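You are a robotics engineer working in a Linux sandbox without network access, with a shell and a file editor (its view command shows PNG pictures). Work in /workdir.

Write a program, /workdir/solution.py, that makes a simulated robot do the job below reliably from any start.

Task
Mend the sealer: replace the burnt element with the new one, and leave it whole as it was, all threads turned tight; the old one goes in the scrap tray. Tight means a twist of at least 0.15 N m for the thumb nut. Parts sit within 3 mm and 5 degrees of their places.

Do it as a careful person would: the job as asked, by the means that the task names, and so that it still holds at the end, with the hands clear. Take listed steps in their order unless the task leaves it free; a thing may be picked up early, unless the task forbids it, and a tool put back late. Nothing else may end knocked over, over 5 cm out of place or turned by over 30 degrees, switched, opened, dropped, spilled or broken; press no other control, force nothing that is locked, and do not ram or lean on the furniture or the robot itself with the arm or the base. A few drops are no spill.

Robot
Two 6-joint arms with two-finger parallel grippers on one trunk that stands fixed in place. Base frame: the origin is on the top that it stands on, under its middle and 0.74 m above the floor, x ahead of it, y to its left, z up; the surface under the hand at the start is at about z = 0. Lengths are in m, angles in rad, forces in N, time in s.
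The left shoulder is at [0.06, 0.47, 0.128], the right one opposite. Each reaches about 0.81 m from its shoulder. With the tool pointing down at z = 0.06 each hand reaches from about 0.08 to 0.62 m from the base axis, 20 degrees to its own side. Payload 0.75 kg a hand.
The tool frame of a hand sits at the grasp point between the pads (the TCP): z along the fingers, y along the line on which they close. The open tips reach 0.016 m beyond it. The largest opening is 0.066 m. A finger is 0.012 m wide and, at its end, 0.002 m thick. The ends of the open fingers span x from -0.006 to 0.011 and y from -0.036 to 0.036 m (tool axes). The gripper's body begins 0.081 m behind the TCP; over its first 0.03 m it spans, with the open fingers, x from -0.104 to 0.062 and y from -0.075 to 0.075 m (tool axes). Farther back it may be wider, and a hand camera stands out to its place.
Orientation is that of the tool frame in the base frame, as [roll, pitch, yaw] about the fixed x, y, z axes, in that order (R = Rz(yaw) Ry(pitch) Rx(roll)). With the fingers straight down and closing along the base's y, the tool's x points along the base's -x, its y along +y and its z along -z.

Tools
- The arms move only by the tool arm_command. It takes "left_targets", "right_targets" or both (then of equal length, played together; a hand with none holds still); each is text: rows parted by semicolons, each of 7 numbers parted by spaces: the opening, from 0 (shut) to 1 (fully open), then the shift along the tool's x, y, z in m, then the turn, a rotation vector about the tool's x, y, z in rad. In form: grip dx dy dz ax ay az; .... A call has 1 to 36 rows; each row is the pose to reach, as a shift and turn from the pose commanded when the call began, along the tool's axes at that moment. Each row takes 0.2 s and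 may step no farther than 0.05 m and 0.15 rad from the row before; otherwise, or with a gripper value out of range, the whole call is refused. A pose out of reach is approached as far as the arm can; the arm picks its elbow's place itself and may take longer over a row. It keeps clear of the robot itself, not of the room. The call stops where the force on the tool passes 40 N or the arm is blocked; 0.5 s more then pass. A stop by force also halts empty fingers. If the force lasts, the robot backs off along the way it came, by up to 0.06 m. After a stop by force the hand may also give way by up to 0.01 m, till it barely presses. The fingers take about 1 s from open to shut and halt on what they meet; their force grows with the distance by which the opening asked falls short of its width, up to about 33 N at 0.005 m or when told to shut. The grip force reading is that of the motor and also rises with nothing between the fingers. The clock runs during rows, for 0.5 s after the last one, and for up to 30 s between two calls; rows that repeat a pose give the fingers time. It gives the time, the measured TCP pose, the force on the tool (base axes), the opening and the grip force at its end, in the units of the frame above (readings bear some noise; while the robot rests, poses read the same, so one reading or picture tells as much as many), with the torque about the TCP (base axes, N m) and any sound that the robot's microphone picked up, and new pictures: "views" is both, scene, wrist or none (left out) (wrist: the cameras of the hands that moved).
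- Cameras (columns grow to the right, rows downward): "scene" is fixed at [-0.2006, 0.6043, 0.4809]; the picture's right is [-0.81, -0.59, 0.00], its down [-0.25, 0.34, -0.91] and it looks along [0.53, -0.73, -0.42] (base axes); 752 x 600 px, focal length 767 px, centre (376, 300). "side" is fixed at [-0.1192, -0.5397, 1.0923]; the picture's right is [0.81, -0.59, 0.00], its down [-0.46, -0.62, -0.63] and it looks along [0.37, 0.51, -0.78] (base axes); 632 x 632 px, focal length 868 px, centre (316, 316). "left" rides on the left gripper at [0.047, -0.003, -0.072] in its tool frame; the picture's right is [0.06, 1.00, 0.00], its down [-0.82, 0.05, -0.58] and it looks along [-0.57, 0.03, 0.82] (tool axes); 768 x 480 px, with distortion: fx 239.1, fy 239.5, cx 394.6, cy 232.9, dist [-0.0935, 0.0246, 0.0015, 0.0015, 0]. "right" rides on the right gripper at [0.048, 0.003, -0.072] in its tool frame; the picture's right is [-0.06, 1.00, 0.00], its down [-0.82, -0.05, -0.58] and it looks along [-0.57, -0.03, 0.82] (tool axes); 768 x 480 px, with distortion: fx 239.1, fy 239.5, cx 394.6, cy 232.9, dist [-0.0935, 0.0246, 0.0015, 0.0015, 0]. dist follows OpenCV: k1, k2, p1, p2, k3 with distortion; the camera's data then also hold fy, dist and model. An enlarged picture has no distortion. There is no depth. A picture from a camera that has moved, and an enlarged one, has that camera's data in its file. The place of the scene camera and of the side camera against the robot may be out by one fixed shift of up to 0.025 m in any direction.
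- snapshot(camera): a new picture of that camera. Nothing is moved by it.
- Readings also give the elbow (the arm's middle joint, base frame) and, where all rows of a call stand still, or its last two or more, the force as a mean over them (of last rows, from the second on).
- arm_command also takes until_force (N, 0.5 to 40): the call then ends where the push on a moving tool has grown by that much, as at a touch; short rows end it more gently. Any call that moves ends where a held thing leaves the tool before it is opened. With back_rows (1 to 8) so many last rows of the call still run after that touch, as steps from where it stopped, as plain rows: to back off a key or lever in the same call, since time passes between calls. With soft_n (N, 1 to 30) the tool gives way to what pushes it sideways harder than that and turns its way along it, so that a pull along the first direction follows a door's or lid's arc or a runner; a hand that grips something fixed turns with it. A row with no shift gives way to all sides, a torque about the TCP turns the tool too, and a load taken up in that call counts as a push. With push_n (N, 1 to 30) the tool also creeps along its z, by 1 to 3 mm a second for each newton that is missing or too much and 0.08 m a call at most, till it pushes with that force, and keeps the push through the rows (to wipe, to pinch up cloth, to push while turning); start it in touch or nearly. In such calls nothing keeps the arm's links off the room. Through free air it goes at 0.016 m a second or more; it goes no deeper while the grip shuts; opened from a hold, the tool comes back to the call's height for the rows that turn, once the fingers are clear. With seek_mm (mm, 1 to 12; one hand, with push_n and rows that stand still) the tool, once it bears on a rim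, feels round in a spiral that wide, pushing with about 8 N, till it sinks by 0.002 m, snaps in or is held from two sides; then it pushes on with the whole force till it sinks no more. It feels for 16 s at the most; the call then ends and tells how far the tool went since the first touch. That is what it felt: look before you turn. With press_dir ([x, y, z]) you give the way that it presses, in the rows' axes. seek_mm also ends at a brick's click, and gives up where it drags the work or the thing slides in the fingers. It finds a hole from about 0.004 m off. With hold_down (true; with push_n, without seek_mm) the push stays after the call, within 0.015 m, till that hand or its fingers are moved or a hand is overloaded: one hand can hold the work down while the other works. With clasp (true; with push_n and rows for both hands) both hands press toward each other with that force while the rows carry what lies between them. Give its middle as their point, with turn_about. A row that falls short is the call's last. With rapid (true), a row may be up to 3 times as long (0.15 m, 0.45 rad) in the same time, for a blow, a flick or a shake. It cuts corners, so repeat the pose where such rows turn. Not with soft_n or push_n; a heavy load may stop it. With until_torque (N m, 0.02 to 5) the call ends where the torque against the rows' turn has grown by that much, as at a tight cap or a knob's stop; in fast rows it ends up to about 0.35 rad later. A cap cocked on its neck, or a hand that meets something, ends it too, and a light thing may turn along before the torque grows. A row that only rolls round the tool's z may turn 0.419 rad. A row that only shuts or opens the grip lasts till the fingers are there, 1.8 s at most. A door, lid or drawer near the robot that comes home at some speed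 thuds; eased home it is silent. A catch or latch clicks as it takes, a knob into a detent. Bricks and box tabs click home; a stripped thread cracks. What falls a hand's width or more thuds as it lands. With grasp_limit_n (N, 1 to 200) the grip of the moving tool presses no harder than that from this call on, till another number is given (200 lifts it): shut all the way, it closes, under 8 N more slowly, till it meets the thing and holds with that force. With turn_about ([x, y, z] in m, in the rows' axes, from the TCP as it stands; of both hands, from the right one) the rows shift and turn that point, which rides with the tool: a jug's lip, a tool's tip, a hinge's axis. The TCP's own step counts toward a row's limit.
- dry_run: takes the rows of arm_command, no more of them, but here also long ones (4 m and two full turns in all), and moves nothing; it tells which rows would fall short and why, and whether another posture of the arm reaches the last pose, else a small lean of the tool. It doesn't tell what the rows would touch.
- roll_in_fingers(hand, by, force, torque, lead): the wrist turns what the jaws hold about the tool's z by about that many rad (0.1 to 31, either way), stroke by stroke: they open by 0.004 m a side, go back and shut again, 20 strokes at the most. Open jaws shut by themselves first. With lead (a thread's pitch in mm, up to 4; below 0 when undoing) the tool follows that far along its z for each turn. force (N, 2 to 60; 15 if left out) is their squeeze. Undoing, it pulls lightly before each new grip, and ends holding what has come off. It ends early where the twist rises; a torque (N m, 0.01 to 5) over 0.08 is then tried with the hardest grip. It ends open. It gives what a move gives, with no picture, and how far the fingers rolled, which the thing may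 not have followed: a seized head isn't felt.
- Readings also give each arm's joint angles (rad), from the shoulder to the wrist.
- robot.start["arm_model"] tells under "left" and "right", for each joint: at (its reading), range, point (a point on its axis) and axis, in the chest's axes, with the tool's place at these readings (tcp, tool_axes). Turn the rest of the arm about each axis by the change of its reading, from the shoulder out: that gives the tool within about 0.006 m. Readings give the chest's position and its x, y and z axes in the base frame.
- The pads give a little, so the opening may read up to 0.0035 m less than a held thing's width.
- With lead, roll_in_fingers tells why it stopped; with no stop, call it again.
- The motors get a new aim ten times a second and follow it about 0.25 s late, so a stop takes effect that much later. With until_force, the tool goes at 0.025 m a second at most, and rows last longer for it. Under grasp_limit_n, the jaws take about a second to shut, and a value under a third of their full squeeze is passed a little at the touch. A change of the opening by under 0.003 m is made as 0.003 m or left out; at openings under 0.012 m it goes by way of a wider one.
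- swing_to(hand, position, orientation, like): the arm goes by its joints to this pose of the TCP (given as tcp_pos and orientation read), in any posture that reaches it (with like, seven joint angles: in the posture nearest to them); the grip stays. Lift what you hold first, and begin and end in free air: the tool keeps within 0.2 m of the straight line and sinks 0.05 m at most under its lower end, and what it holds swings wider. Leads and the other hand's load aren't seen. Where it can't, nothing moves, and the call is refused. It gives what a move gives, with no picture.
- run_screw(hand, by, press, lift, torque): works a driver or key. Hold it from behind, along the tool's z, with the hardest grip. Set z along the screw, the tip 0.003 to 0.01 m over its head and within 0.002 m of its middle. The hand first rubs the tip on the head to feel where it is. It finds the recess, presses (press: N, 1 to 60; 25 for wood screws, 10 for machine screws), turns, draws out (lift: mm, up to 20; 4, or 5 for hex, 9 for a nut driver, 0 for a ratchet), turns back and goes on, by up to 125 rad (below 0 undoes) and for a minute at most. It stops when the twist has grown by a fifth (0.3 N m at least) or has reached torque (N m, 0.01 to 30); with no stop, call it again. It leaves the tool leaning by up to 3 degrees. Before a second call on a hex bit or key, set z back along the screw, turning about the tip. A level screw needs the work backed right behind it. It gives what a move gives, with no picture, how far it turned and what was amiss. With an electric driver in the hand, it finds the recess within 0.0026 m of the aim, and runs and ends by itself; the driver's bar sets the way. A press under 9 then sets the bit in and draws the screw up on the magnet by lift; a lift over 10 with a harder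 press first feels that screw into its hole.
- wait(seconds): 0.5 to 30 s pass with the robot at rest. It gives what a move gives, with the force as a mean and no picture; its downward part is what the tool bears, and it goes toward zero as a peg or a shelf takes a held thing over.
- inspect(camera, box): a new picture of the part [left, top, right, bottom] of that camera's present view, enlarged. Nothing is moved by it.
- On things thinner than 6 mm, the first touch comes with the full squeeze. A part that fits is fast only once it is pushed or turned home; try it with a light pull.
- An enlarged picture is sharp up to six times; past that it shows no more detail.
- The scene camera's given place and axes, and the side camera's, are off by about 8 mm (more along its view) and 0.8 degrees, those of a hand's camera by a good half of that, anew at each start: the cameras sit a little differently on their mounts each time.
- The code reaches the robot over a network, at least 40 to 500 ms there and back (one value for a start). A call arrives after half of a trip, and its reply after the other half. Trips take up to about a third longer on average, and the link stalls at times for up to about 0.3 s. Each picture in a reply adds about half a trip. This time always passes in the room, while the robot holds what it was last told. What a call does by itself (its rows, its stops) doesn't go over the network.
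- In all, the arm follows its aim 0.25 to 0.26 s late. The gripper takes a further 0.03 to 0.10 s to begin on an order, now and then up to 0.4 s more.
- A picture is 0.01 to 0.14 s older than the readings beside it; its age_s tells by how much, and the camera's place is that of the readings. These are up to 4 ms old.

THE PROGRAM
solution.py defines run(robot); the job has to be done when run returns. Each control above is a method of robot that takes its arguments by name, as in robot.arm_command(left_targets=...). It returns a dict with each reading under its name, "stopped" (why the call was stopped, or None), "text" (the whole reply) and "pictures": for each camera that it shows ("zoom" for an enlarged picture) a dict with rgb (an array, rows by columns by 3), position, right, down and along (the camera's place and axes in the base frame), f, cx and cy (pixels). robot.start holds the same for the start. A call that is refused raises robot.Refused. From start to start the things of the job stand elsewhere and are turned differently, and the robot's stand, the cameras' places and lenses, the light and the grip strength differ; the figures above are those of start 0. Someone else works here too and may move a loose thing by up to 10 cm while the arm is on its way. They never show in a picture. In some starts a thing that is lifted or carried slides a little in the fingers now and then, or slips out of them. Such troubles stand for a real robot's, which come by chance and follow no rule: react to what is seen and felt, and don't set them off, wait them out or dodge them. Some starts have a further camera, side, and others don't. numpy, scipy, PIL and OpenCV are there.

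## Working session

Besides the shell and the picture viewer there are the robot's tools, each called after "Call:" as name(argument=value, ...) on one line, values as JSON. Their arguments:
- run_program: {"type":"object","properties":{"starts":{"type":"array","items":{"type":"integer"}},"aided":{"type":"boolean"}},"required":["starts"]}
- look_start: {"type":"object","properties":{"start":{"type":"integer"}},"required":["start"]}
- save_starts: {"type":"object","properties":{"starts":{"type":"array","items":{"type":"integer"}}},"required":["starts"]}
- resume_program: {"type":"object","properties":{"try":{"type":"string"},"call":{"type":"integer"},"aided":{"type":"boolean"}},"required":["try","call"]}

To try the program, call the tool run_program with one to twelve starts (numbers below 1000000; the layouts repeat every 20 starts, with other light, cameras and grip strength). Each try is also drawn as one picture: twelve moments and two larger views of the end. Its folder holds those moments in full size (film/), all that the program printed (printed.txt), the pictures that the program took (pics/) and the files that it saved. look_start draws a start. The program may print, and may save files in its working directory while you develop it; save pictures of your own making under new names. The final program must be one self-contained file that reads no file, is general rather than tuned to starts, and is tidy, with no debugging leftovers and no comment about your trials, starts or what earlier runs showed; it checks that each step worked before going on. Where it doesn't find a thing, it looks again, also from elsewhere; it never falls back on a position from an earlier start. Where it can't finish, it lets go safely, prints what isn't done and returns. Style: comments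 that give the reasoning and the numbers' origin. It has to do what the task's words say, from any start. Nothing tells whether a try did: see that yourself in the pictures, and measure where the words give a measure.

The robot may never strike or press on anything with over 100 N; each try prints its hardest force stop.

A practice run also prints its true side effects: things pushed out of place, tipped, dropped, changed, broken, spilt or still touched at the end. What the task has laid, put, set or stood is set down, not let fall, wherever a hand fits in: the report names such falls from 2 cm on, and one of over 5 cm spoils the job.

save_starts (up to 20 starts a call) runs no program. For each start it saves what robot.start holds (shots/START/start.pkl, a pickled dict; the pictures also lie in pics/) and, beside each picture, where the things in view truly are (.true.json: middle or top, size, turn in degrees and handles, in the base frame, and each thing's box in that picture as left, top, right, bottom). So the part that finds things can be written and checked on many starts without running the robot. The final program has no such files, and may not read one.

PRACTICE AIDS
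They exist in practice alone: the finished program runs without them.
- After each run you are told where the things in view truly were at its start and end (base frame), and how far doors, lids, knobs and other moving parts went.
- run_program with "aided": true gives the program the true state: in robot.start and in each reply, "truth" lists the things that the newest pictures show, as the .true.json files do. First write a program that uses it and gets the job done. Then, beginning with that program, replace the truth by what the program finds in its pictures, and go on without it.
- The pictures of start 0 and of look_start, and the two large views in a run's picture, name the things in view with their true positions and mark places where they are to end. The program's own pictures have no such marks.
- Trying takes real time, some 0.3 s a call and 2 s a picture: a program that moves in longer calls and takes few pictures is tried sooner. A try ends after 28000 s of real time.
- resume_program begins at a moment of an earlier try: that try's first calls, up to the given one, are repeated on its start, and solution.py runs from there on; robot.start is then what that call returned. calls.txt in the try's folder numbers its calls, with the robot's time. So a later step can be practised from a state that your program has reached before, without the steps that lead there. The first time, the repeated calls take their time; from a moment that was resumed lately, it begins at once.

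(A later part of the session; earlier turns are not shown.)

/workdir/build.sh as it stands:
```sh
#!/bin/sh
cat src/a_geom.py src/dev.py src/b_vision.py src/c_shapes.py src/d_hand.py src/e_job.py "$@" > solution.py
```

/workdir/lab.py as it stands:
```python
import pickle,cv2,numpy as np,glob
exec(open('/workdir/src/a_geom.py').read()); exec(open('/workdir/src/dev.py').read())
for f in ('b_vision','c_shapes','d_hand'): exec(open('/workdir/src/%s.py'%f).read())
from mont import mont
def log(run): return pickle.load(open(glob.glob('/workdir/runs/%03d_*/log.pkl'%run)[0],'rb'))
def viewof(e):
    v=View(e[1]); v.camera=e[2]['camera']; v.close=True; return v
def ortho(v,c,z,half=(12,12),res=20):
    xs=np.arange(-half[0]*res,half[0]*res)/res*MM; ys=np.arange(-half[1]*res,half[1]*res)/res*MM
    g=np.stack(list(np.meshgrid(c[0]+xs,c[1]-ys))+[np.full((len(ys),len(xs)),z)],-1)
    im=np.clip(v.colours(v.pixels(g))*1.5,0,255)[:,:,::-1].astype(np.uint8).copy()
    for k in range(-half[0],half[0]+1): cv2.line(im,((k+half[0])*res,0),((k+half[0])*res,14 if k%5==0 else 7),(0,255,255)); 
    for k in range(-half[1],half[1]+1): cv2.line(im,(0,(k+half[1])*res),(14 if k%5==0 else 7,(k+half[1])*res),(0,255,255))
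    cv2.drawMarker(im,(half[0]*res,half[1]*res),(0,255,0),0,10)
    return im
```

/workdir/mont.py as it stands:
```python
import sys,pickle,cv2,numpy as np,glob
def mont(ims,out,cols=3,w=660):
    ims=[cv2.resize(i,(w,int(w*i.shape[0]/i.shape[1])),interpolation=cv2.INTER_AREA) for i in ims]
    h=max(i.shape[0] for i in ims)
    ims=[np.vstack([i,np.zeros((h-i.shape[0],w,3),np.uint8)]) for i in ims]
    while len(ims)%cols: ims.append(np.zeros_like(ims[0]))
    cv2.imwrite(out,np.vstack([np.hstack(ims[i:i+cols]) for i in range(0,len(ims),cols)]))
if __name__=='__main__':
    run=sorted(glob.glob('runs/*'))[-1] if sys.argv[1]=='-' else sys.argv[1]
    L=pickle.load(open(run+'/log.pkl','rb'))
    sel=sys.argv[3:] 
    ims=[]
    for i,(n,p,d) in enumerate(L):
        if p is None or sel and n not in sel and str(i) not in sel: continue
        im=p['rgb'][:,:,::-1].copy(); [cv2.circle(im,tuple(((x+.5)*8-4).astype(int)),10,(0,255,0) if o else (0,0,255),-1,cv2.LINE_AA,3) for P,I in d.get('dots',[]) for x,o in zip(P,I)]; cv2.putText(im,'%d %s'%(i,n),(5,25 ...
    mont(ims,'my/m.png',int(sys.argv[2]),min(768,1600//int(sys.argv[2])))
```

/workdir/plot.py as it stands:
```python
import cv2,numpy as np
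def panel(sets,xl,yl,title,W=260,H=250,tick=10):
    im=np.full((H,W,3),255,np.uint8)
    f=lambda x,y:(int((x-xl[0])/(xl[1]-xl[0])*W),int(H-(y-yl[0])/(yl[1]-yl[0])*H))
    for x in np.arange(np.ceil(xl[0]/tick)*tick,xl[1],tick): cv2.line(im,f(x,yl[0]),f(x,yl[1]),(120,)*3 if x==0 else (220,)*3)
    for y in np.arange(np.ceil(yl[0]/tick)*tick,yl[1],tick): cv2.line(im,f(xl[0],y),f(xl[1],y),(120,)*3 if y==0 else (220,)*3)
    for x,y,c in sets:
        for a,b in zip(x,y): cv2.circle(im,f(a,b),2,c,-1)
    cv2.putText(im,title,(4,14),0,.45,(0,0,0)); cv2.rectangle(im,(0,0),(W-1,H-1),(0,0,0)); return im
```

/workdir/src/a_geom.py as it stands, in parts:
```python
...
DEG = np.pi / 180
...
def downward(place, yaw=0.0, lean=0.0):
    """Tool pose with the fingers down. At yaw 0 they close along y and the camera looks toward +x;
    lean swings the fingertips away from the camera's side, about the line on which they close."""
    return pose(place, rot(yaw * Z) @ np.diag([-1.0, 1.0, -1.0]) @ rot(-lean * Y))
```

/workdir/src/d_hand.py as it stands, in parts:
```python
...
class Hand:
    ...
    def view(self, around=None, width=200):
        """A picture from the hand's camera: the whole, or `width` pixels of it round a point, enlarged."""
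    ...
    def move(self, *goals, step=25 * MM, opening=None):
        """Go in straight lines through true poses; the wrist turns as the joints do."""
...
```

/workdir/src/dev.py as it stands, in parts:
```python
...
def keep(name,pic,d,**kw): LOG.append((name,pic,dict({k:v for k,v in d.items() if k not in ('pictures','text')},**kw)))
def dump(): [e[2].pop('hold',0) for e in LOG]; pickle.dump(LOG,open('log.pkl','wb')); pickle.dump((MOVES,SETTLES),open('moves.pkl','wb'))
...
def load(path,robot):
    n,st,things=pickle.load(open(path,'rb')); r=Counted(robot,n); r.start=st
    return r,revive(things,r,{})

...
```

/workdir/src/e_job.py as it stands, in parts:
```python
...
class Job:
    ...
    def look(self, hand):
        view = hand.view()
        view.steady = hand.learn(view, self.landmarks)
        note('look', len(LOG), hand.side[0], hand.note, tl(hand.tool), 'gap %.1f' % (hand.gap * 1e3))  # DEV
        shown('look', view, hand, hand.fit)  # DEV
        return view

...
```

Call:
resume_program(try="017_start9", call=9)

```text
start 9: the program ran to its end; ended at 245 s after 121 calls; force stops 0; side effects: none; picture: runs/020_start9/film.png
truly, at the start (base frame, m): new element middle [0.372, -0.149, 0.021], turned -84.0 degrees; element cover middle [0.228, -0.065, 0.067], turned -90.0 degrees; thumb nut middle [0.213, 0.005, 0.07], turned -90.0 degrees; thumb nut middle [0.213, -0.135, 0.07], turned -90.0 degrees; burnt element middle [0.247, -0.065, 0.069], turned -90.0 degrees; scrap top [0.277, 0.175, 0.004], turned -90.0 degrees; spare sealer arm middle [0.247, -0.35, 0.25], turned to 125.0 degrees (shut 0.0, open 125.0); spare sealer middle [0.241, -0.09, 0.056], turned -90.0 degrees; element rest middle [0.372, -0.149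, 0.008], turned -84.0 degrees; scrap tray middle [0.277, 0.175, 0.013], turned -90.0 degrees; leaflet middle [0.531, -0.06, 0.133], turned -94.0 degrees; refill bottle middle [0.362, 0.465, 0.07], turned -121.0 degrees; bottle cap middle [0.187, 0.405, 0.011], turned 90.0 degrees; refill bottle middle [0.277, 0.465, 0.07], turned -168.0 degrees
truly, at the end (base frame, m): new element middle [0.372, -0.149, 0.021], turned -84.0 degrees; element cover middle [0.228, -0.065, 0.067], turned -90.0 degrees; thumb nut middle [0.213, 0.005, 0.07], turned -90.0 degrees; thumb nut middle [0.213, -0.135, 0.07], turned -90.0 degrees; burnt element middle [0.247, -0.065, 0.069], turned -90.0 degrees; scrap top [0.277, 0.175, 0.004], turned -90.0 degrees; spare sealer middle [0.241, -0.09, 0.056], turned -90.0 degrees; element rest middle [0.372, -0.149, 0.008], turned -84.0 degrees; bottle cap middle [0.187, 0.405, 0.011], turned 90.0 degrees; spare sealer arm middle [0.247, -0.35, 0.25], turned to 125.0 degrees (shut 0.0, open 125.0); scrap tray middle [0.277, 0.175, 0.013], turned -90.0 degrees; bottle cap middle [0.187, 0.465, 0.011], turned 90.0 degrees; refill bottle middle [0.277, 0.465, 0.07], turned -168.0 degrees; leaflet middle [0.531, -0.06, 0.133], turned -94.0 degrees; bottle cap middle [0.187, 0.525, 0.011], turned 90.0 degrees; refill bottle middle [0.362, 0.465, 0.07], turned -121.0 degrees
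truly, parts that move: spare sealer arm turns from 0 (shut) to 125 (open) degrees: 125 at the start, 125 to 125 on the way, 125 at the end
```

```bash
cd /workdir && cat > t17.py <<'E'
from lab import *
rec=pickle.load(open(sorted(glob.glob('runs/*/rec.pkl'))[-1],'rb'))
f=lambda v:' '.join('%5.1f'%x for x in v*1e3)
for i in range(0,len(rec),10):
    r=rec[i:i+10]; e=np.array([x[5]-x[3] for x in r])[1:]
    print(r[0][1],'%-40s'%str(r[0][2]),'mean',f(e.mean(0)),'sd',f(e.std(0)))
E
python t17.py
```

```text
14 (1, 1, 0, 0)                             mean   2.4   7.9  -0.5  -6.0   5.0   7.9 sd   0.8   0.6   0.4   2.1   2.3   1.6
25 (1, 1, 0, 0)                             mean   2.1   5.0   0.5  -4.8   5.5   6.4 sd   0.6   0.8   0.9   1.5   2.8   1.9
25 (1, 1, 0.5, 0, 0)                        mean   1.9   3.1   2.4  -4.9   4.9   6.0 sd   0.2   0.7   0.8   1.7   3.0   2.4
25 (1, 1, 0.6, 0.35, 0.15, 0, 0)            mean   1.9   1.8   1.8  -5.3   3.4   6.1 sd   0.4   0.6   1.5   1.7   2.3   2.8
40 (1, 1, 0.7, 0.4, 0.2, 0, 0)              mean   2.3   1.5   0.5  -5.2   3.9   8.3 sd   1.0   0.4   0.6   2.1   2.5   3.0
25 (1, -0.7, 0.5, -0.35, 0.25, -0.15, 0, 0) mean   2.7   1.4   0.0  -8.2   1.6   4.4 sd   0.5   0.5   0.8   1.4   1.7   1.6
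14 (1, 1, 0, 0)                             mean   4.5  14.9  10.1  -6.3  -1.2   2.8 sd   1.5   3.1   1.9   1.1   1.4   1.1
25 (1, 1, 0, 0)                             mean   6.7  21.9  12.6  -6.3   0.3   4.2 sd   1.5   1.8   2.2   1.1   1.7   1.2
25 (1, 1, 0.5, 0, 0)                        mean   5.9  23.4   9.2  -6.7   0.4   4.6 sd   2.3   2.6   3.4   1.2   2.3   2.4
25 (1, 1, 0.6, 0.35, 0.15, 0, 0)            mean   5.3  22.9  11.5  -5.2  -0.5   2.3 sd   1.6   1.3   3.4   0.6   2.4   2.0
40 (1, 1, 0.7, 0.4, 0.2, 0, 0)              mean   4.7  25.9   9.4  -5.4  -0.0   2.6 sd   1.5   2.8   3.2   1.0   2.2   1.3
25 (1, -0.7, 0.5, -0.35, 0.25, -0.15, 0, 0) mean   2.8   6.7   3.9  -6.2  -1.1   4.7 sd   2.0   1.4   2.8   1.0   2.9   2.1
```

```bash
cd /workdir && cat > t16.py <<'E'
import pickle,glob,numpy as np,cv2
from plot import panel
rows=[]
for r,run in enumerate(('017_start5','017_start9','017_start17','017_start0')):
    M,S=pickle.load(open('runs/%s/moves.pkl'%run,'rb'))
    M=[s for s in M if s[0]=='right']
    tg,way,cm,q=[np.array([s[k] for s in M]) for k in (1,2,3,4)]
    e=(q-cm)*1e3; n=np.arange(len(M))/len(M)*100
    rows.append(np.hstack([panel([(n[m],e[m,j],c) for m,c in ((way[:,j]>0.99,(0,0,255)),(way[:,j]<-.99,(255,0,0)))],(0,100),(-25,45) if j==1 else (-25,25),'%s j%d'%(run,j)) for j in range(6)]))
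cv2.imwrite('my/m.png',np.vstack(rows))
E
python t16.py
```

```text
(no output)
```

View /workdir/my/m.png

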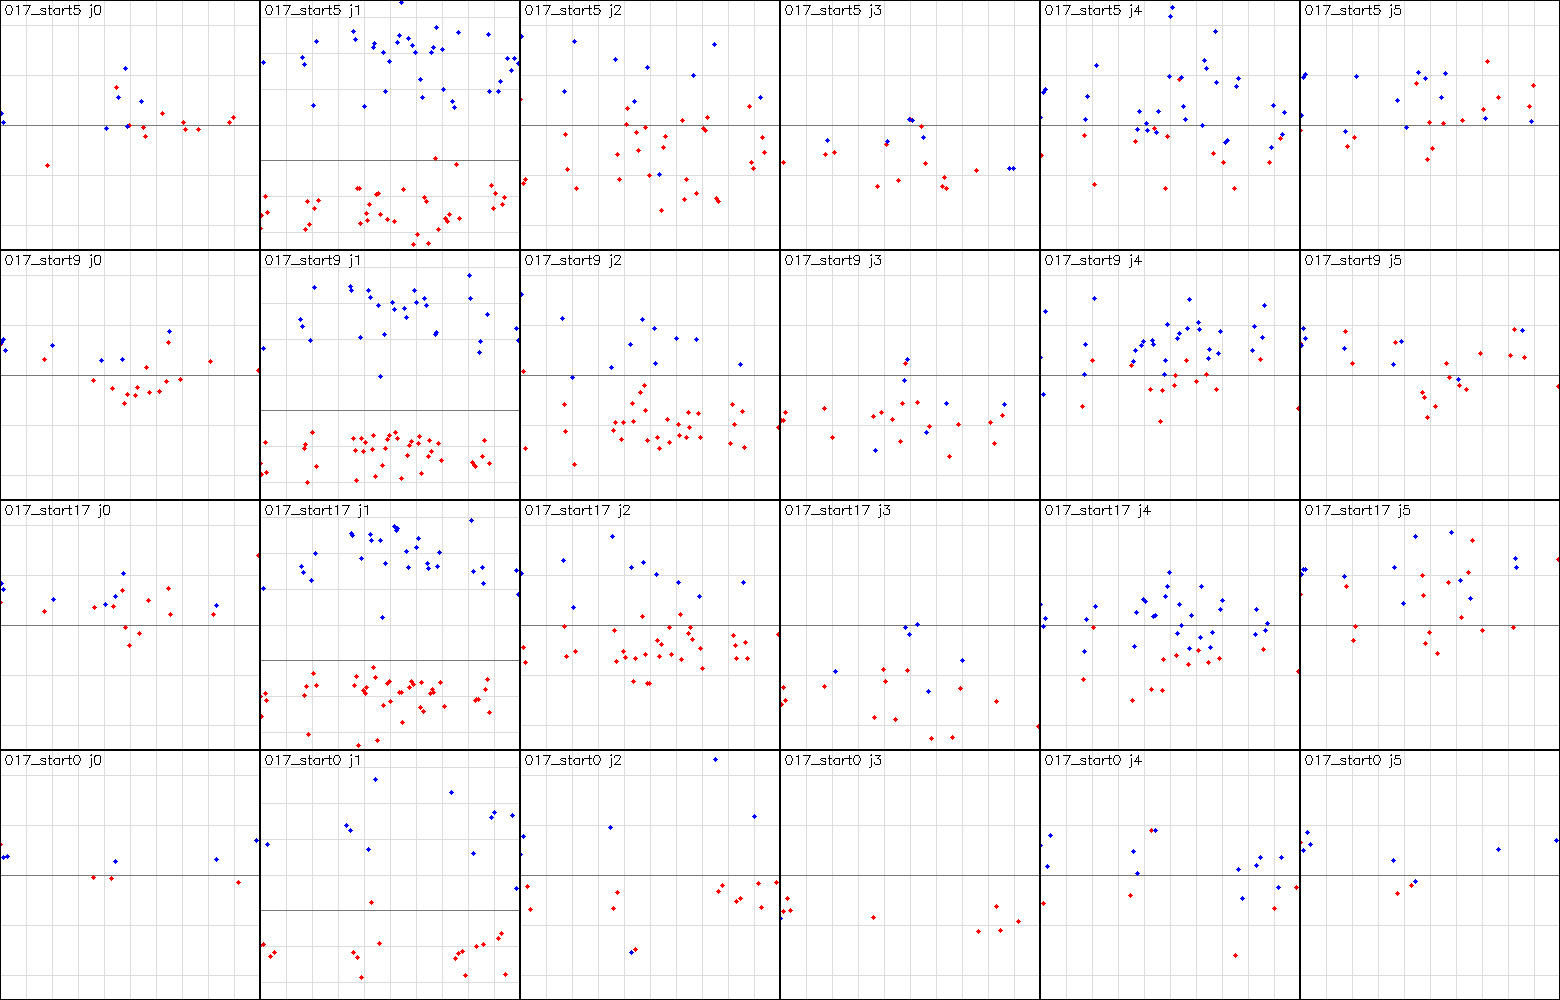

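```bash
cd /workdir && tail -8 runs/017_start1/notes.txt | cut -c1-170; python - <<'E'
import pickle,cv2,numpy as np
from mont import mont
L=pickle.load(open('runs/017_start1/log.pkl','rb'))
print([(i,e[0]) for i,e in enumerate(L)])
ims=[L[i][1]['rgb'][:,:,::-1] for i in (0,1,len([e for e in L if 'dots' in e[2]])-1)]
ims.append(cv2.resize(ims[-1][60:300,200:584],None,fx=2,fy=2,interpolation=cv2.INTER_NEAREST))
mont(ims,'my/m.png',2,768)
E
```

```text
look 0 r share 0.88 n 225 reach 30 moved [-0.0 7.7 0.1] [-24.3 -33.1 184.4][0.1 -1.9] gap 66.0
look 1 r share 0.88 n 227 reach 6 moved [0.0 0.1 -0.1] [-24.3 -33.0 184.3][0.1 -1.9] gap 66.0
  measure cover 0.98 158 [-0.0 0.0 77.1][-0.1 0.1 -0.0] moved [-0.0 0.0 0.1][-0.1 0.1 -0.0] TRUE [-19.0 0.0] top 77 yaw 0 tilt 0
CHECKPOINT 1 call 9
===== ('take_nut_off', (0,)) pic 2
look 2 r share 0.96 n 219 reach 16 moved [2.6 -1.6 0.4] [-31.4 -70.9 133.5][-0.4 -0.2] gap 31.0
  MISS thumb nut at the hinge 0.60 58 [-34.1 -70.4 79.3][0.0 -0.0 -0.0] moved [-0.1 -0.4 0.3][0.0 -0.0 -0.0] TRUE [-34.0 -70.0] top 79 yaw 0 tilt 0
SETBACK the thumb nut at the hinge is not where it was
[(0, 'look'), (1, 'look cover'), (2, 'look thumb nut at the hinge'), (3, 'scene'), (4, 'right'), (5, 'left'), (6, 'side')]
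```

View /workdir/my/m.png

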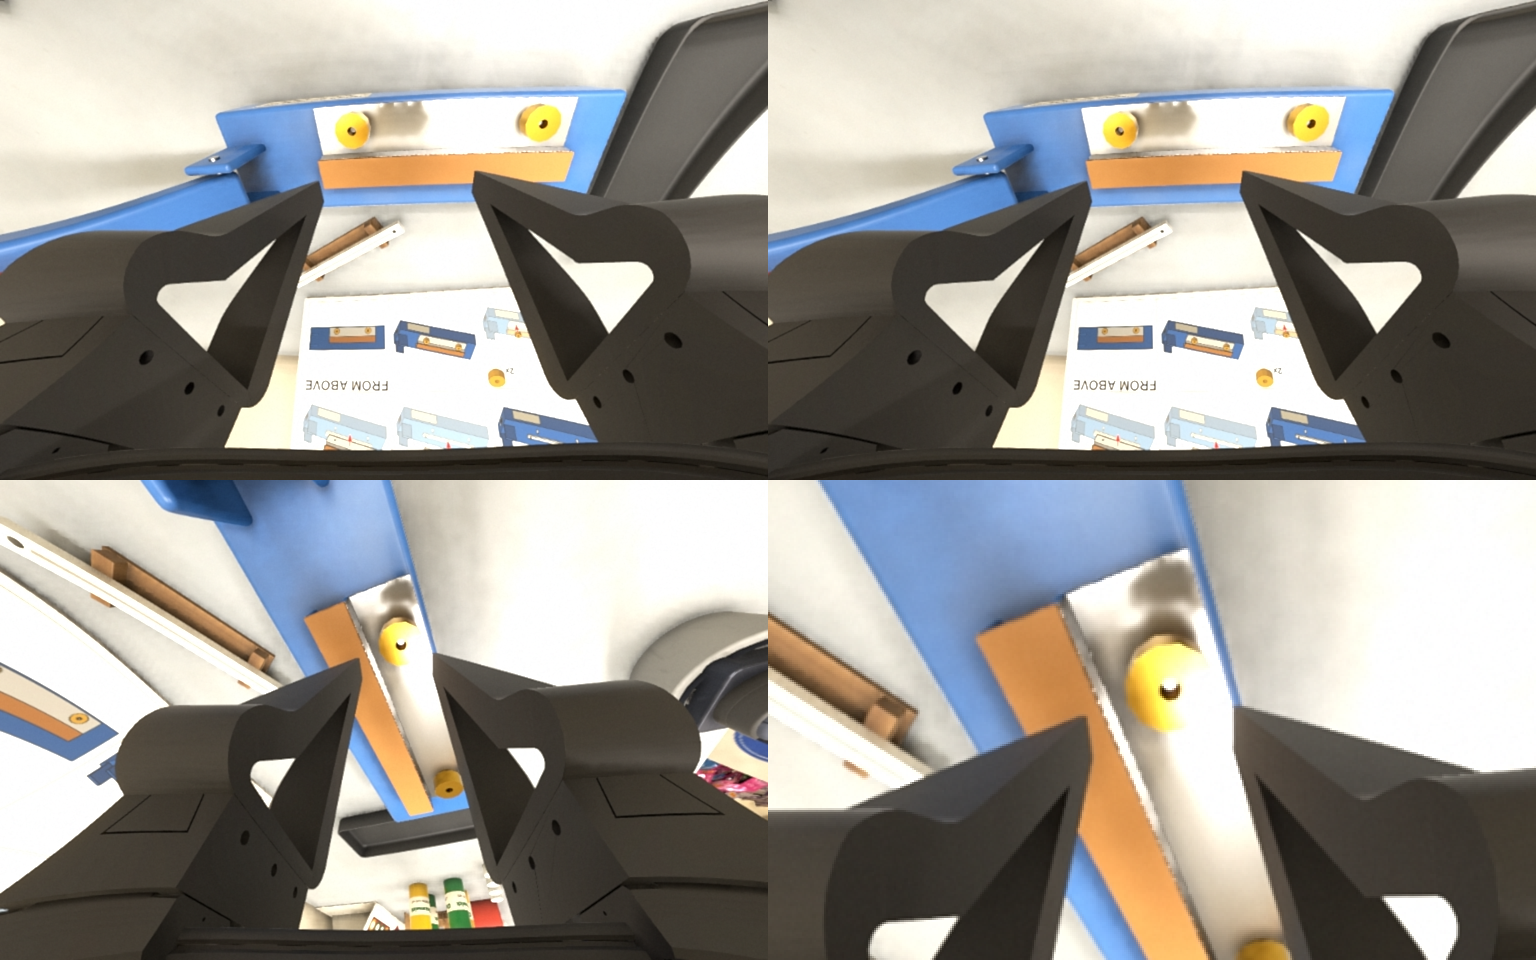

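```bash
cd /workdir && ls shots | tr '\n' ' '; python - <<'E'
import pickle,cv2,numpy as np,glob
from mont import mont
ims=[]
for s in range(20):
    st=pickle.load(open('shots/%d/start.pkl'%s,'rb')); p=st['pictures']
    print(s,[ '%s %.0f%%'%(c[0:2],100*(p[c]['rgb'].min(-1)>235).mean()) for c in p],end=' ')
    im=p['right']['rgb'][:300,130:640,::-1].copy(); cv2.putText(im,str(s),(5,30),0,1,(0,0,255),2); ims.append(im)
mont(ims,'my/m.png',4,400)
E
cat > x8.py <<'E'

def run(robot):
    robot,(job,k)=load('/workdir/runs/017_start1/ck_1.pkl',robot)
    h=job.right
    def snap(at,w):
        v=job.look(h); keep('z',h.view(at,w).picture,{})
    snap([.139,-.124,.025],260)
    h.move(downward([0.03, -.04, 0.15], 0, 30 * DEG)); snap([.139,-.124,.025],300)
    h.move(downward([0.12, -.09, 0.14], -60*DEG),opening=.03);h.move(downward([0.118, -.09, 0.08], -60*DEG)); snap([.139,-.124,.025],300)
    h.move(downward([0.118, -.09, 0.14], -60*DEG),downward([-.034,-.07,.135],90*DEG));snap([-.034,-.07,.079],140)
    dump()
E
sh build.sh x8.py
```

```text
0 1 10 11 12 13 14 15 16 17 18 19 2 3 4 5 6 7 8 9 0 ['sc 0%', 'ri 2%', 'le 0%', 'si 0%'] 1 ['sc 1%', 'ri 11%', 'le 3%', 'si 0%'] 2 ['sc 0%', 'ri 2%', 'le 0%', 'si 1%'] 3 ['sc 0%', 'ri 1%', 'le 0%', 'si 0%'] 4 ['sc 2%', 'ri 7%', 'le 5%', 'si 0%'] 5 ['sc 0%', 'ri 0%', 'le 0%', 'si 0%'] 6 ['sc 0%', 'ri 1%', 'le 0%', 'si 0%'] 7 ['sc 0%', 'ri 0%', 'le 0%', 'si 0%'] 8 ['sc 0%', 'ri 1%', 'le 1%', 'si 0%'] 9 ['sc 0%', 'ri 1%', 'le 0%', 'si 0%'] 10 ['sc 0%', 'ri 0%', 'le 0%', 'si 0%'] 11 ['sc 0%', 'ri 2%', 'le 0%', 'si 0%'] 12 ['sc 0%', 'ri 0%', 'le 0%', 'si 0%'] 13 ['sc 0%', 'ri 2%', 'le 0%', 'si 0%'] 14 ['sc 0%', 'ri 1%', 'le 1%', 'si 0%'] 15 ['sc 3%', 'ri 9%', 'le 2%', 'si 4%'] 16 ['sc 1%', 'ri 0%', 'le 0%', 'si 0%'] 17 ['sc 0%', 'ri 0%',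 'le 0%', 'si 0%'] 18 ['sc 0%', 'ri 1%', 'le 2%', 'si 4%'] 19 ['sc 0%', 'ri 1%', 'le 0%', 'si 0%'] 
```

View /workdir/my/m.png

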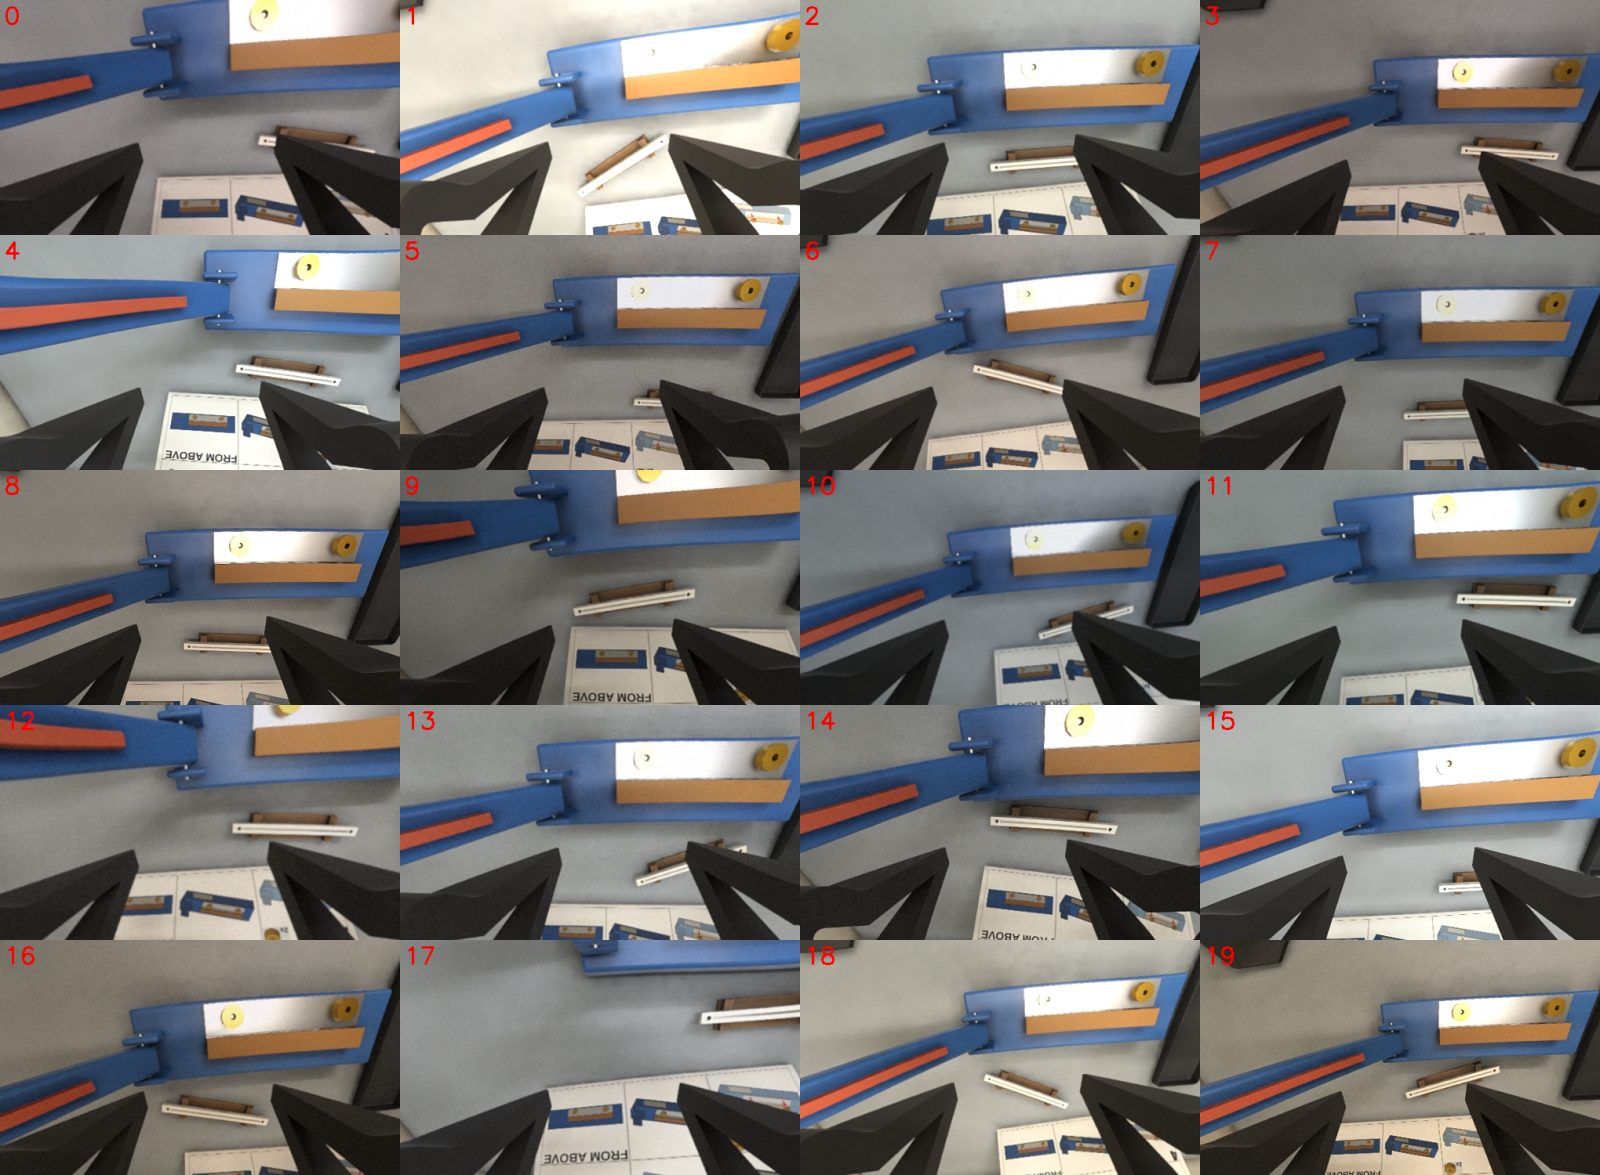

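Call:
resume_program(try="017_start1", call=9)

```text
start 1: the program ran to its end; ended at 34 s after 12 calls; force stops 0; side effects: none; picture: runs/021_start1/film.png
truly, at the start (base frame, m): new element middle [0.436, -0.189, 0.021], turned -59.0 degrees; element cover middle [0.278, -0.065, 0.067], turned -90.0 degrees; thumb nut middle [0.263, 0.005, 0.07], turned -90.0 degrees; thumb nut middle [0.263, -0.135, 0.07], turned -90.0 degrees; burnt element middle [0.297, -0.065, 0.069], turned -90.0 degrees; scrap top [0.327, 0.175, 0.004], turned -90.0 degrees; spare sealer arm middle [0.297, -0.35, 0.25], turned to 125.0 degrees (shut 0.0, open 125.0); spare sealer middle [0.291, -0.09, 0.056], turned -90.0 degrees; element rest middle [0.436, -0.189, 0.008], turned -59.0 degrees; scrap tray middle [0.327, 0.175, 0.013], turned -90.0 degrees; leaflet middle [0.621, -0.058, 0.133], turned -86.0 degrees; bottle cap middle [0.237, 0.405, 0.011], turned 90.0 degrees
truly, at the end (base frame, m): new element middle [0.436, -0.189, 0.021], turned -59.0 degrees; element cover middle [0.278, -0.065, 0.067], turned -90.0 degrees; thumb nut middle [0.263, 0.005, 0.07], turned -90.0 degrees; thumb nut middle [0.263, -0.135, 0.07], turned -90.0 degrees; burnt element middle [0.297, -0.065, 0.069], turned -90.0 degrees; scrap top [0.327, 0.175, 0.004], turned -90.0 degrees; spare sealer middle [0.291, -0.09, 0.056], turned -90.0 degrees; element rest middle [0.436, -0.189, 0.008], turned -59.0 degrees; spare sealer arm middle [0.297, -0.35, 0.25], turned to 125.0 degrees (shut 0.0, open 125.0); bottle cap middle [0.237, 0.405, 0.011], turned 90.0 degrees; scrap tray middle [0.327, 0.175, 0.013], turned -90.0 degrees; bottle cap middle [0.237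, 0.465, 0.011], turned 90.0 degrees; refill bottle middle [0.327, 0.465, 0.07], turned -168.0 degrees; bottle cap middle [0.237, 0.525, 0.011], turned 90.0 degrees; refill bottle middle [0.412, 0.465, 0.07], turned -121.0 degrees; leaflet middle [0.621, -0.058, 0.133], turned -86.0 degrees
truly, parts that move: spare sealer arm turns from 0 (shut) to 125 (open) degrees: 125 at the start, 125 to 125 on the way, 125 at the end
```

```bash
cd /workdir && python mont.py runs/021_start1 3 2 3 4 5 6 7
```

```text
(no output)
```

View /workdir/my/m.png

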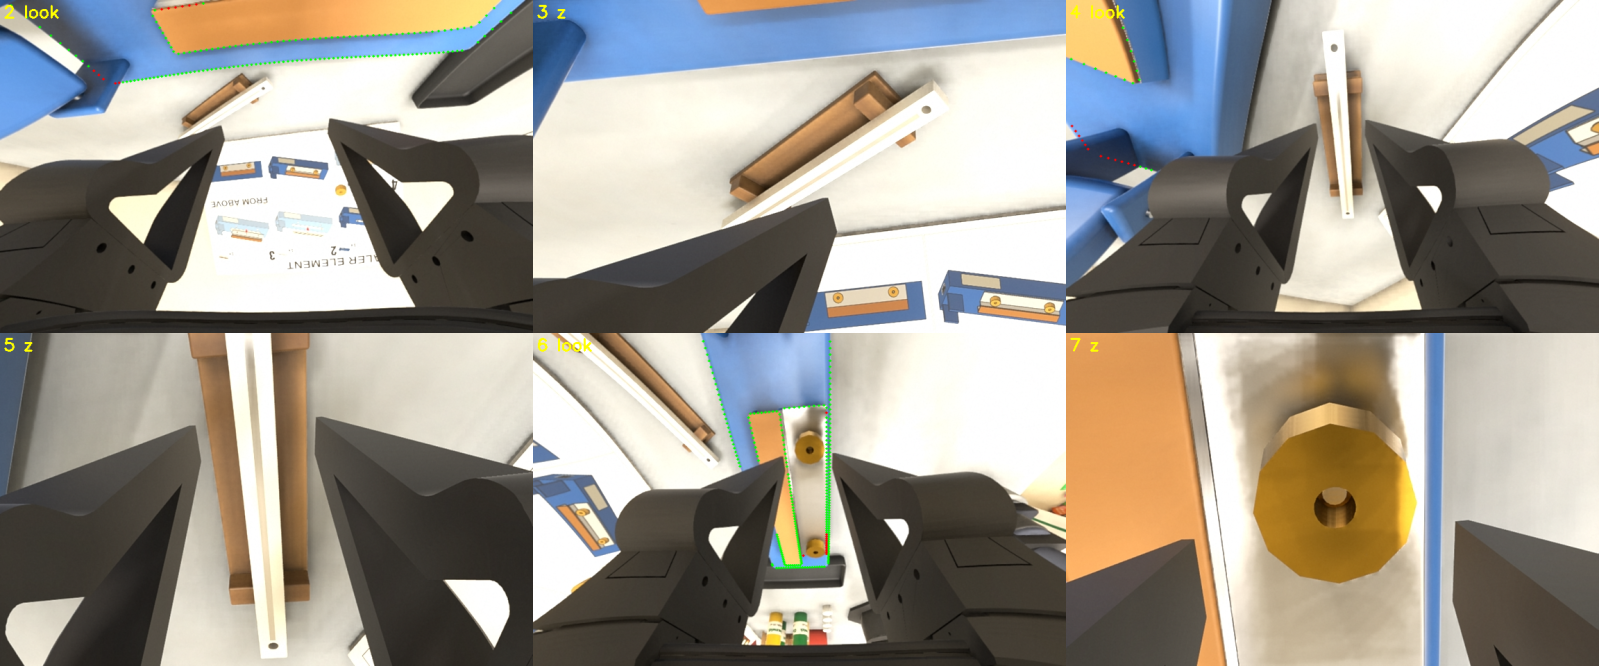

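```bash
cd /workdir && for r in 9 17 5; do grep -A2 "^twists" runs/017_start$r/notes.txt | grep -v "^look\|measure" | tr -s ' ' | tr -d '\n' | cut -c1-700; echo; grep "^heights" runs/017_start$r/notes.txt; done; grep -B2 -A2 "set down" runs/017_start9/notes.txt runs/017_start0/notes.txt -h | sed 's/thumb nut at the /nut_/; s/  measure /  m /; s/share //; s/ element/_el/; s/-0\.0/0/g; s/0\.0\b/0/g' | cut -c1-150
```

```text
twists [0.07 0.09 0.05 0.06 0.04 0.1 0.05 0.04 0.02 0.02 0.01 0.05 0.08 0.1 0.05 0.04 0.04 0.05 0.04 0.07 0.02 0.07 0.04 0.1 0.12 0.03 0.04 0.02 0.05 0.07 0.05 0.08 0.08 0.04 0.12 0.17 0.21 0.3 0.37]--twists [ 0.05 0.01 0.1 0.05 0.09 0.06 0.08 0.08 0.04 0.08 0.1 0.09 0.05 0.08 0.07 0.07 0.07 0.1 0.11 0.08 0.05 0.07 0.08 0.04 0.05 0.11 0.02 0.04 -0.02 0. 0.04 0.07 0.04 0.02 0.16 0.25 0.32 0.42]

heights [79.6 80.4 81.5 82.2 83.0 83.9 84.7 85.7 85.9 85.9]
heights [79.2 80.4 81.2 82.0 82.9 83.7 84.5 85.6 85.7 85.8]
twists [0.05 0.11 0.02 0.04 0.06 0.07 0.09 0.02 0.04 0.05 0.06 0.08 0.07 0.06 0.08 0.12 0.29 0.34]--twists [-0.01 0.09 0.01 0.07 0.02 0.07 0.09 0.03 0.03 0.03 -0.01 -0. 0.22 0.31]

heights [79.5 80.9 81.4 82.5 83.5 84.3 85.0 86.2 86.3 86.4]
heights [79.2 80.6 81.3 82.3 82.8 83.5 84.5 85.4 86.1 86.0]
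twists [ 0.03 0.05 0.1 0.06 0.03 0.11 0.05 0.05 0.1 0.02 0.06 0.07 0.05 0.03 0.05 0.04 0.04 0.07 0.05 0.03 0.04 0.08 0.04 0.08 0.07 -0.02 0.03 0.08 0.09 0.02 0.1 0.06 0.02 0.05 0.06 0.03 0.04 0.06 0.11 0.03 0.11 0.06 0.08 0.03 0.07 0.02 0.04 0.03 0.06 0.07 0.03 0.09 0.04 0.07 0.04 0.17 0.21 0.25 0.36]

heights [79.8 81.0 81.4 82.6 83.4 84.2 85.2 86.0 86.2 86.5]
heights [79.2 80.6 81.4 82.3 83.0 83.9 84.8 85.7 86.2 86.0]
look 15 r 0.83 n 38 reach 27 moved [1.1 -2.2 0] [-118.7 -139.3 56.6][-0.6 -0.8] gap 24.1
  m nut_hinge 1.00 70 [-118.6 -141.1 47.2][-0.3 0 -165.2] moved [0 0 -0.1][0.1 -0.2 -0.3] TRUE [-118.0 -141.0] top 47 yaw -75 tilt 1
  set down [3.3 0.6 0.3][1.0 -0.2 -166.1] [-2.  -4.7  7.9]
look 16 r 0.64 n 44 reach 16 moved [-0.9 0.3 0.2] [-112.1 -132.2 45.1][1.9 2.6] gap 42.1
  m nut_hinge 1.00 96 [-115.7 -139.2 18.3][1.1 -0.5 -166.2] moved [1.4 -1.2 0.9][0 0 -0.1] TRUE [-114.0 -139.0] top 18 yaw -76 tilt 0
--
look 30 r 1.00 n 3 reach 26 moved [0 0 0] [-168.6 -140.4 55.2][-0.3 0.4] gap 23.2
  m nut_front 1.00 67 [-168.7 -139.6 46.6][-0.4 -0.4 -167.6] moved [-0.1 -0.1 -0.2][0.2 -0.2 -1.3] TRUE [-168.0 -140] top 47 yaw -18 tilt 1
  set down [4.0 -0.7 -0.1][1.7 -0.2 -168.1] [-0.3 -4.4 11.1]
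look 31 r 1.00 n 14 reach 30 moved [0 0 0] [-159.8 -136.0 43.3][2.0 4.1] gap 42.3
  m nut_front 1.00 96 [-164.0 -140.8 17.8][1.9 -0.6 -168.6] moved [1.8 -0.8 0.9][0 -0.1 -0.6] TRUE [-163.0 -141.0] top 18 yaw -19 tilt 0
--
look 36 r 1.00 n 18 reach 15 moved [0 0 0] [-110.7 -22.3 52.3][-0.8 -0.6] gap 24.4
  m cover 0.95 125 [-110.6 -2.2 46.6][-0.7 0.2 -0.2] moved [0 0.1 -0.3][-0.2 0.1 0] TRUE [-129.0 -3.0] top 48 yaw 0 tilt 1
  set down [2.2 -1.6 -0.1][-0.2 -0.5 0.2] [-0.8 -2.   7.5]
look 37 r 1.00 n 24 reach 25 moved [0 0 0] [-105.3 -19.4 39.5][1.0 1.7] gap 40.5
  m cover 0.91 147 [-107.8 -1.5 18.8][-0.2 -0.5 0.2] moved [-0.9 1.1 0.6][0.3 0.2 0.2] TRUE [-126.0 -2.0] top 19 yaw 0 tilt 0
--
look 45 l 0.00 n 0 reach 15 moved [0 0 0] [-6.9 241.2 53.6][-0.1 0.9] gap 12.9
  m burnt_el 0.98 190 [33.1 241.6 43.6][-0.2 0.2 90.3] moved [0 0 -0.1][0 0 -0.1] TRUE [33.0 241.0] top 43 yaw 90 tilt 1
  set down [0.4 -0.5 0.9][0 0 0.3] [-3.7  6.5  2. ]
look 46 l 0.00 n 0 reach 26 moved [0 0 0] [-6.3 236.7 41.5][1.4 -1.3] gap 29.8
  m burnt_el 0.99 206 [31.7 240.9 14.1][-0.3 -0.4 90.1] moved [-0.4 0.2 0.2][-0.5 0 -0.4] TRUE [31.0 240] top 13 yaw 90 tilt 0
--
look 15 r 0.87 n 34 reach 27 moved [0.1 -1.6 0.1] [-118.9 -141.8 55.5][-1.2 0.1] gap 23.2
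  m nut_hinge 0.94 62 [-119.2 -141.9 47.3][-0.7 -0.7 -154.8] moved [0 -0.1 -0.3][0.2 -0.3 0.8] TRUE [-118.0 -142.0] top 48 yaw -65 tilt 1
  set down [1.6 -1.4 -0.1][0.4 -0.1 -155.2] [-0.2 -3.8  9.3]
look 16 r 0.71 n 48 reach 17 moved [0 0.1 0.1] [-112.9 -136.7 44.2][1.3 3.3] gap 42.2
  m nut_hinge 1.00 96 [-116.1 -141.6 18.2][0.6 -0.6 -155.3] moved [0.2 -0.5 1.1][0 0 -0.2] TRUE [-115.0 -142.0] top 18 yaw -65 tilt 0
--
look 30 r 1.00 n 5 reach 28 moved [0 0 0] [-166.9 -140.6 55.7][-0.8 0.3] gap 23.2
  m nut_front 0.99 67 [-167.1 -140.2 47.1][-0.2 -0.2 -156.7] moved [0 0 -0.1][0.1 -0.3 1.0] TRUE [-166.0 -140] top 48 yaw -66 tilt 1
  set down [2.9 1.8 -0.4][1.6 0.7 -156.8] [-1.1 -6.5  7.2]
look 31 r 0.91 n 20 reach 30 moved [0 0 0] [-161.4 -132.8 44.4][1.8 4.4] gap 42.2
  m nut_front 1.00 96 [-164.8 -138.0 17.6][1.9 0.6 -156.9] moved [0.5 0.3 1.2][0 0 -0.2] TRUE [-164.0 -138.0] top 18 yaw -66 tilt 0
--
look 36 r 0.00 n 0 reach 16 moved [0 0 0] [-110.7 -19.6 52.1][-0.6 -0.1] gap 24.3
  m cover 0.94 117 [-110.9 0.1 45.7][-0.1 0 0] moved [0 0 0.1][-0.1 -0.1 0] TRUE [-130 0] top 46 yaw 0 tilt 1
  set down [1.5 0.3 0.1][0 -0.4 0.1] [-2.9 -7.5  4. ]
look 37 r 1.00 n 16 reach 27 moved [0 0 0] [-106.9 -16.2 40.9][0.5 1.9] gap 40.7
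  m cover 0.87 137 [-108.4 0.5 18.7][-0.1 -0.3 0] moved [0.1 0.3 0.7][0 0.1 -0.1] TRUE [-127.0 0] top 19 yaw 0 tilt 0
--
look 45 l 1.00 n 7 reach 15 moved [0 0 0] [-6.3 242.4 53.7][-0.8 -0.3] gap 12.9
  m burnt_el 0.98 186 [33.6 242.2 45.5][-0.1 0.1 89.9] moved [0.1 0 0.1][0.1 0 0.1] TRUE [34.0 242.0] top 45 yaw 90 tilt 0
  set down [-0.1 0 0.1][0 0.1 0] [-2.3  2.5  5. ]
look 46 l 1.00 n 2 reach 28 moved [0 0 0] [-2.2 238.5 39.0][1.3 -2.3] gap 30
  MISS burnt_el 0.34 68 [33.3 242.5 14.4][-0.2 0.1 92.0] moved [0.6 0.5 1.3][-0.2 0 2.1] TRUE [34.0 246.0] top 13 yaw 89 tilt 0
```

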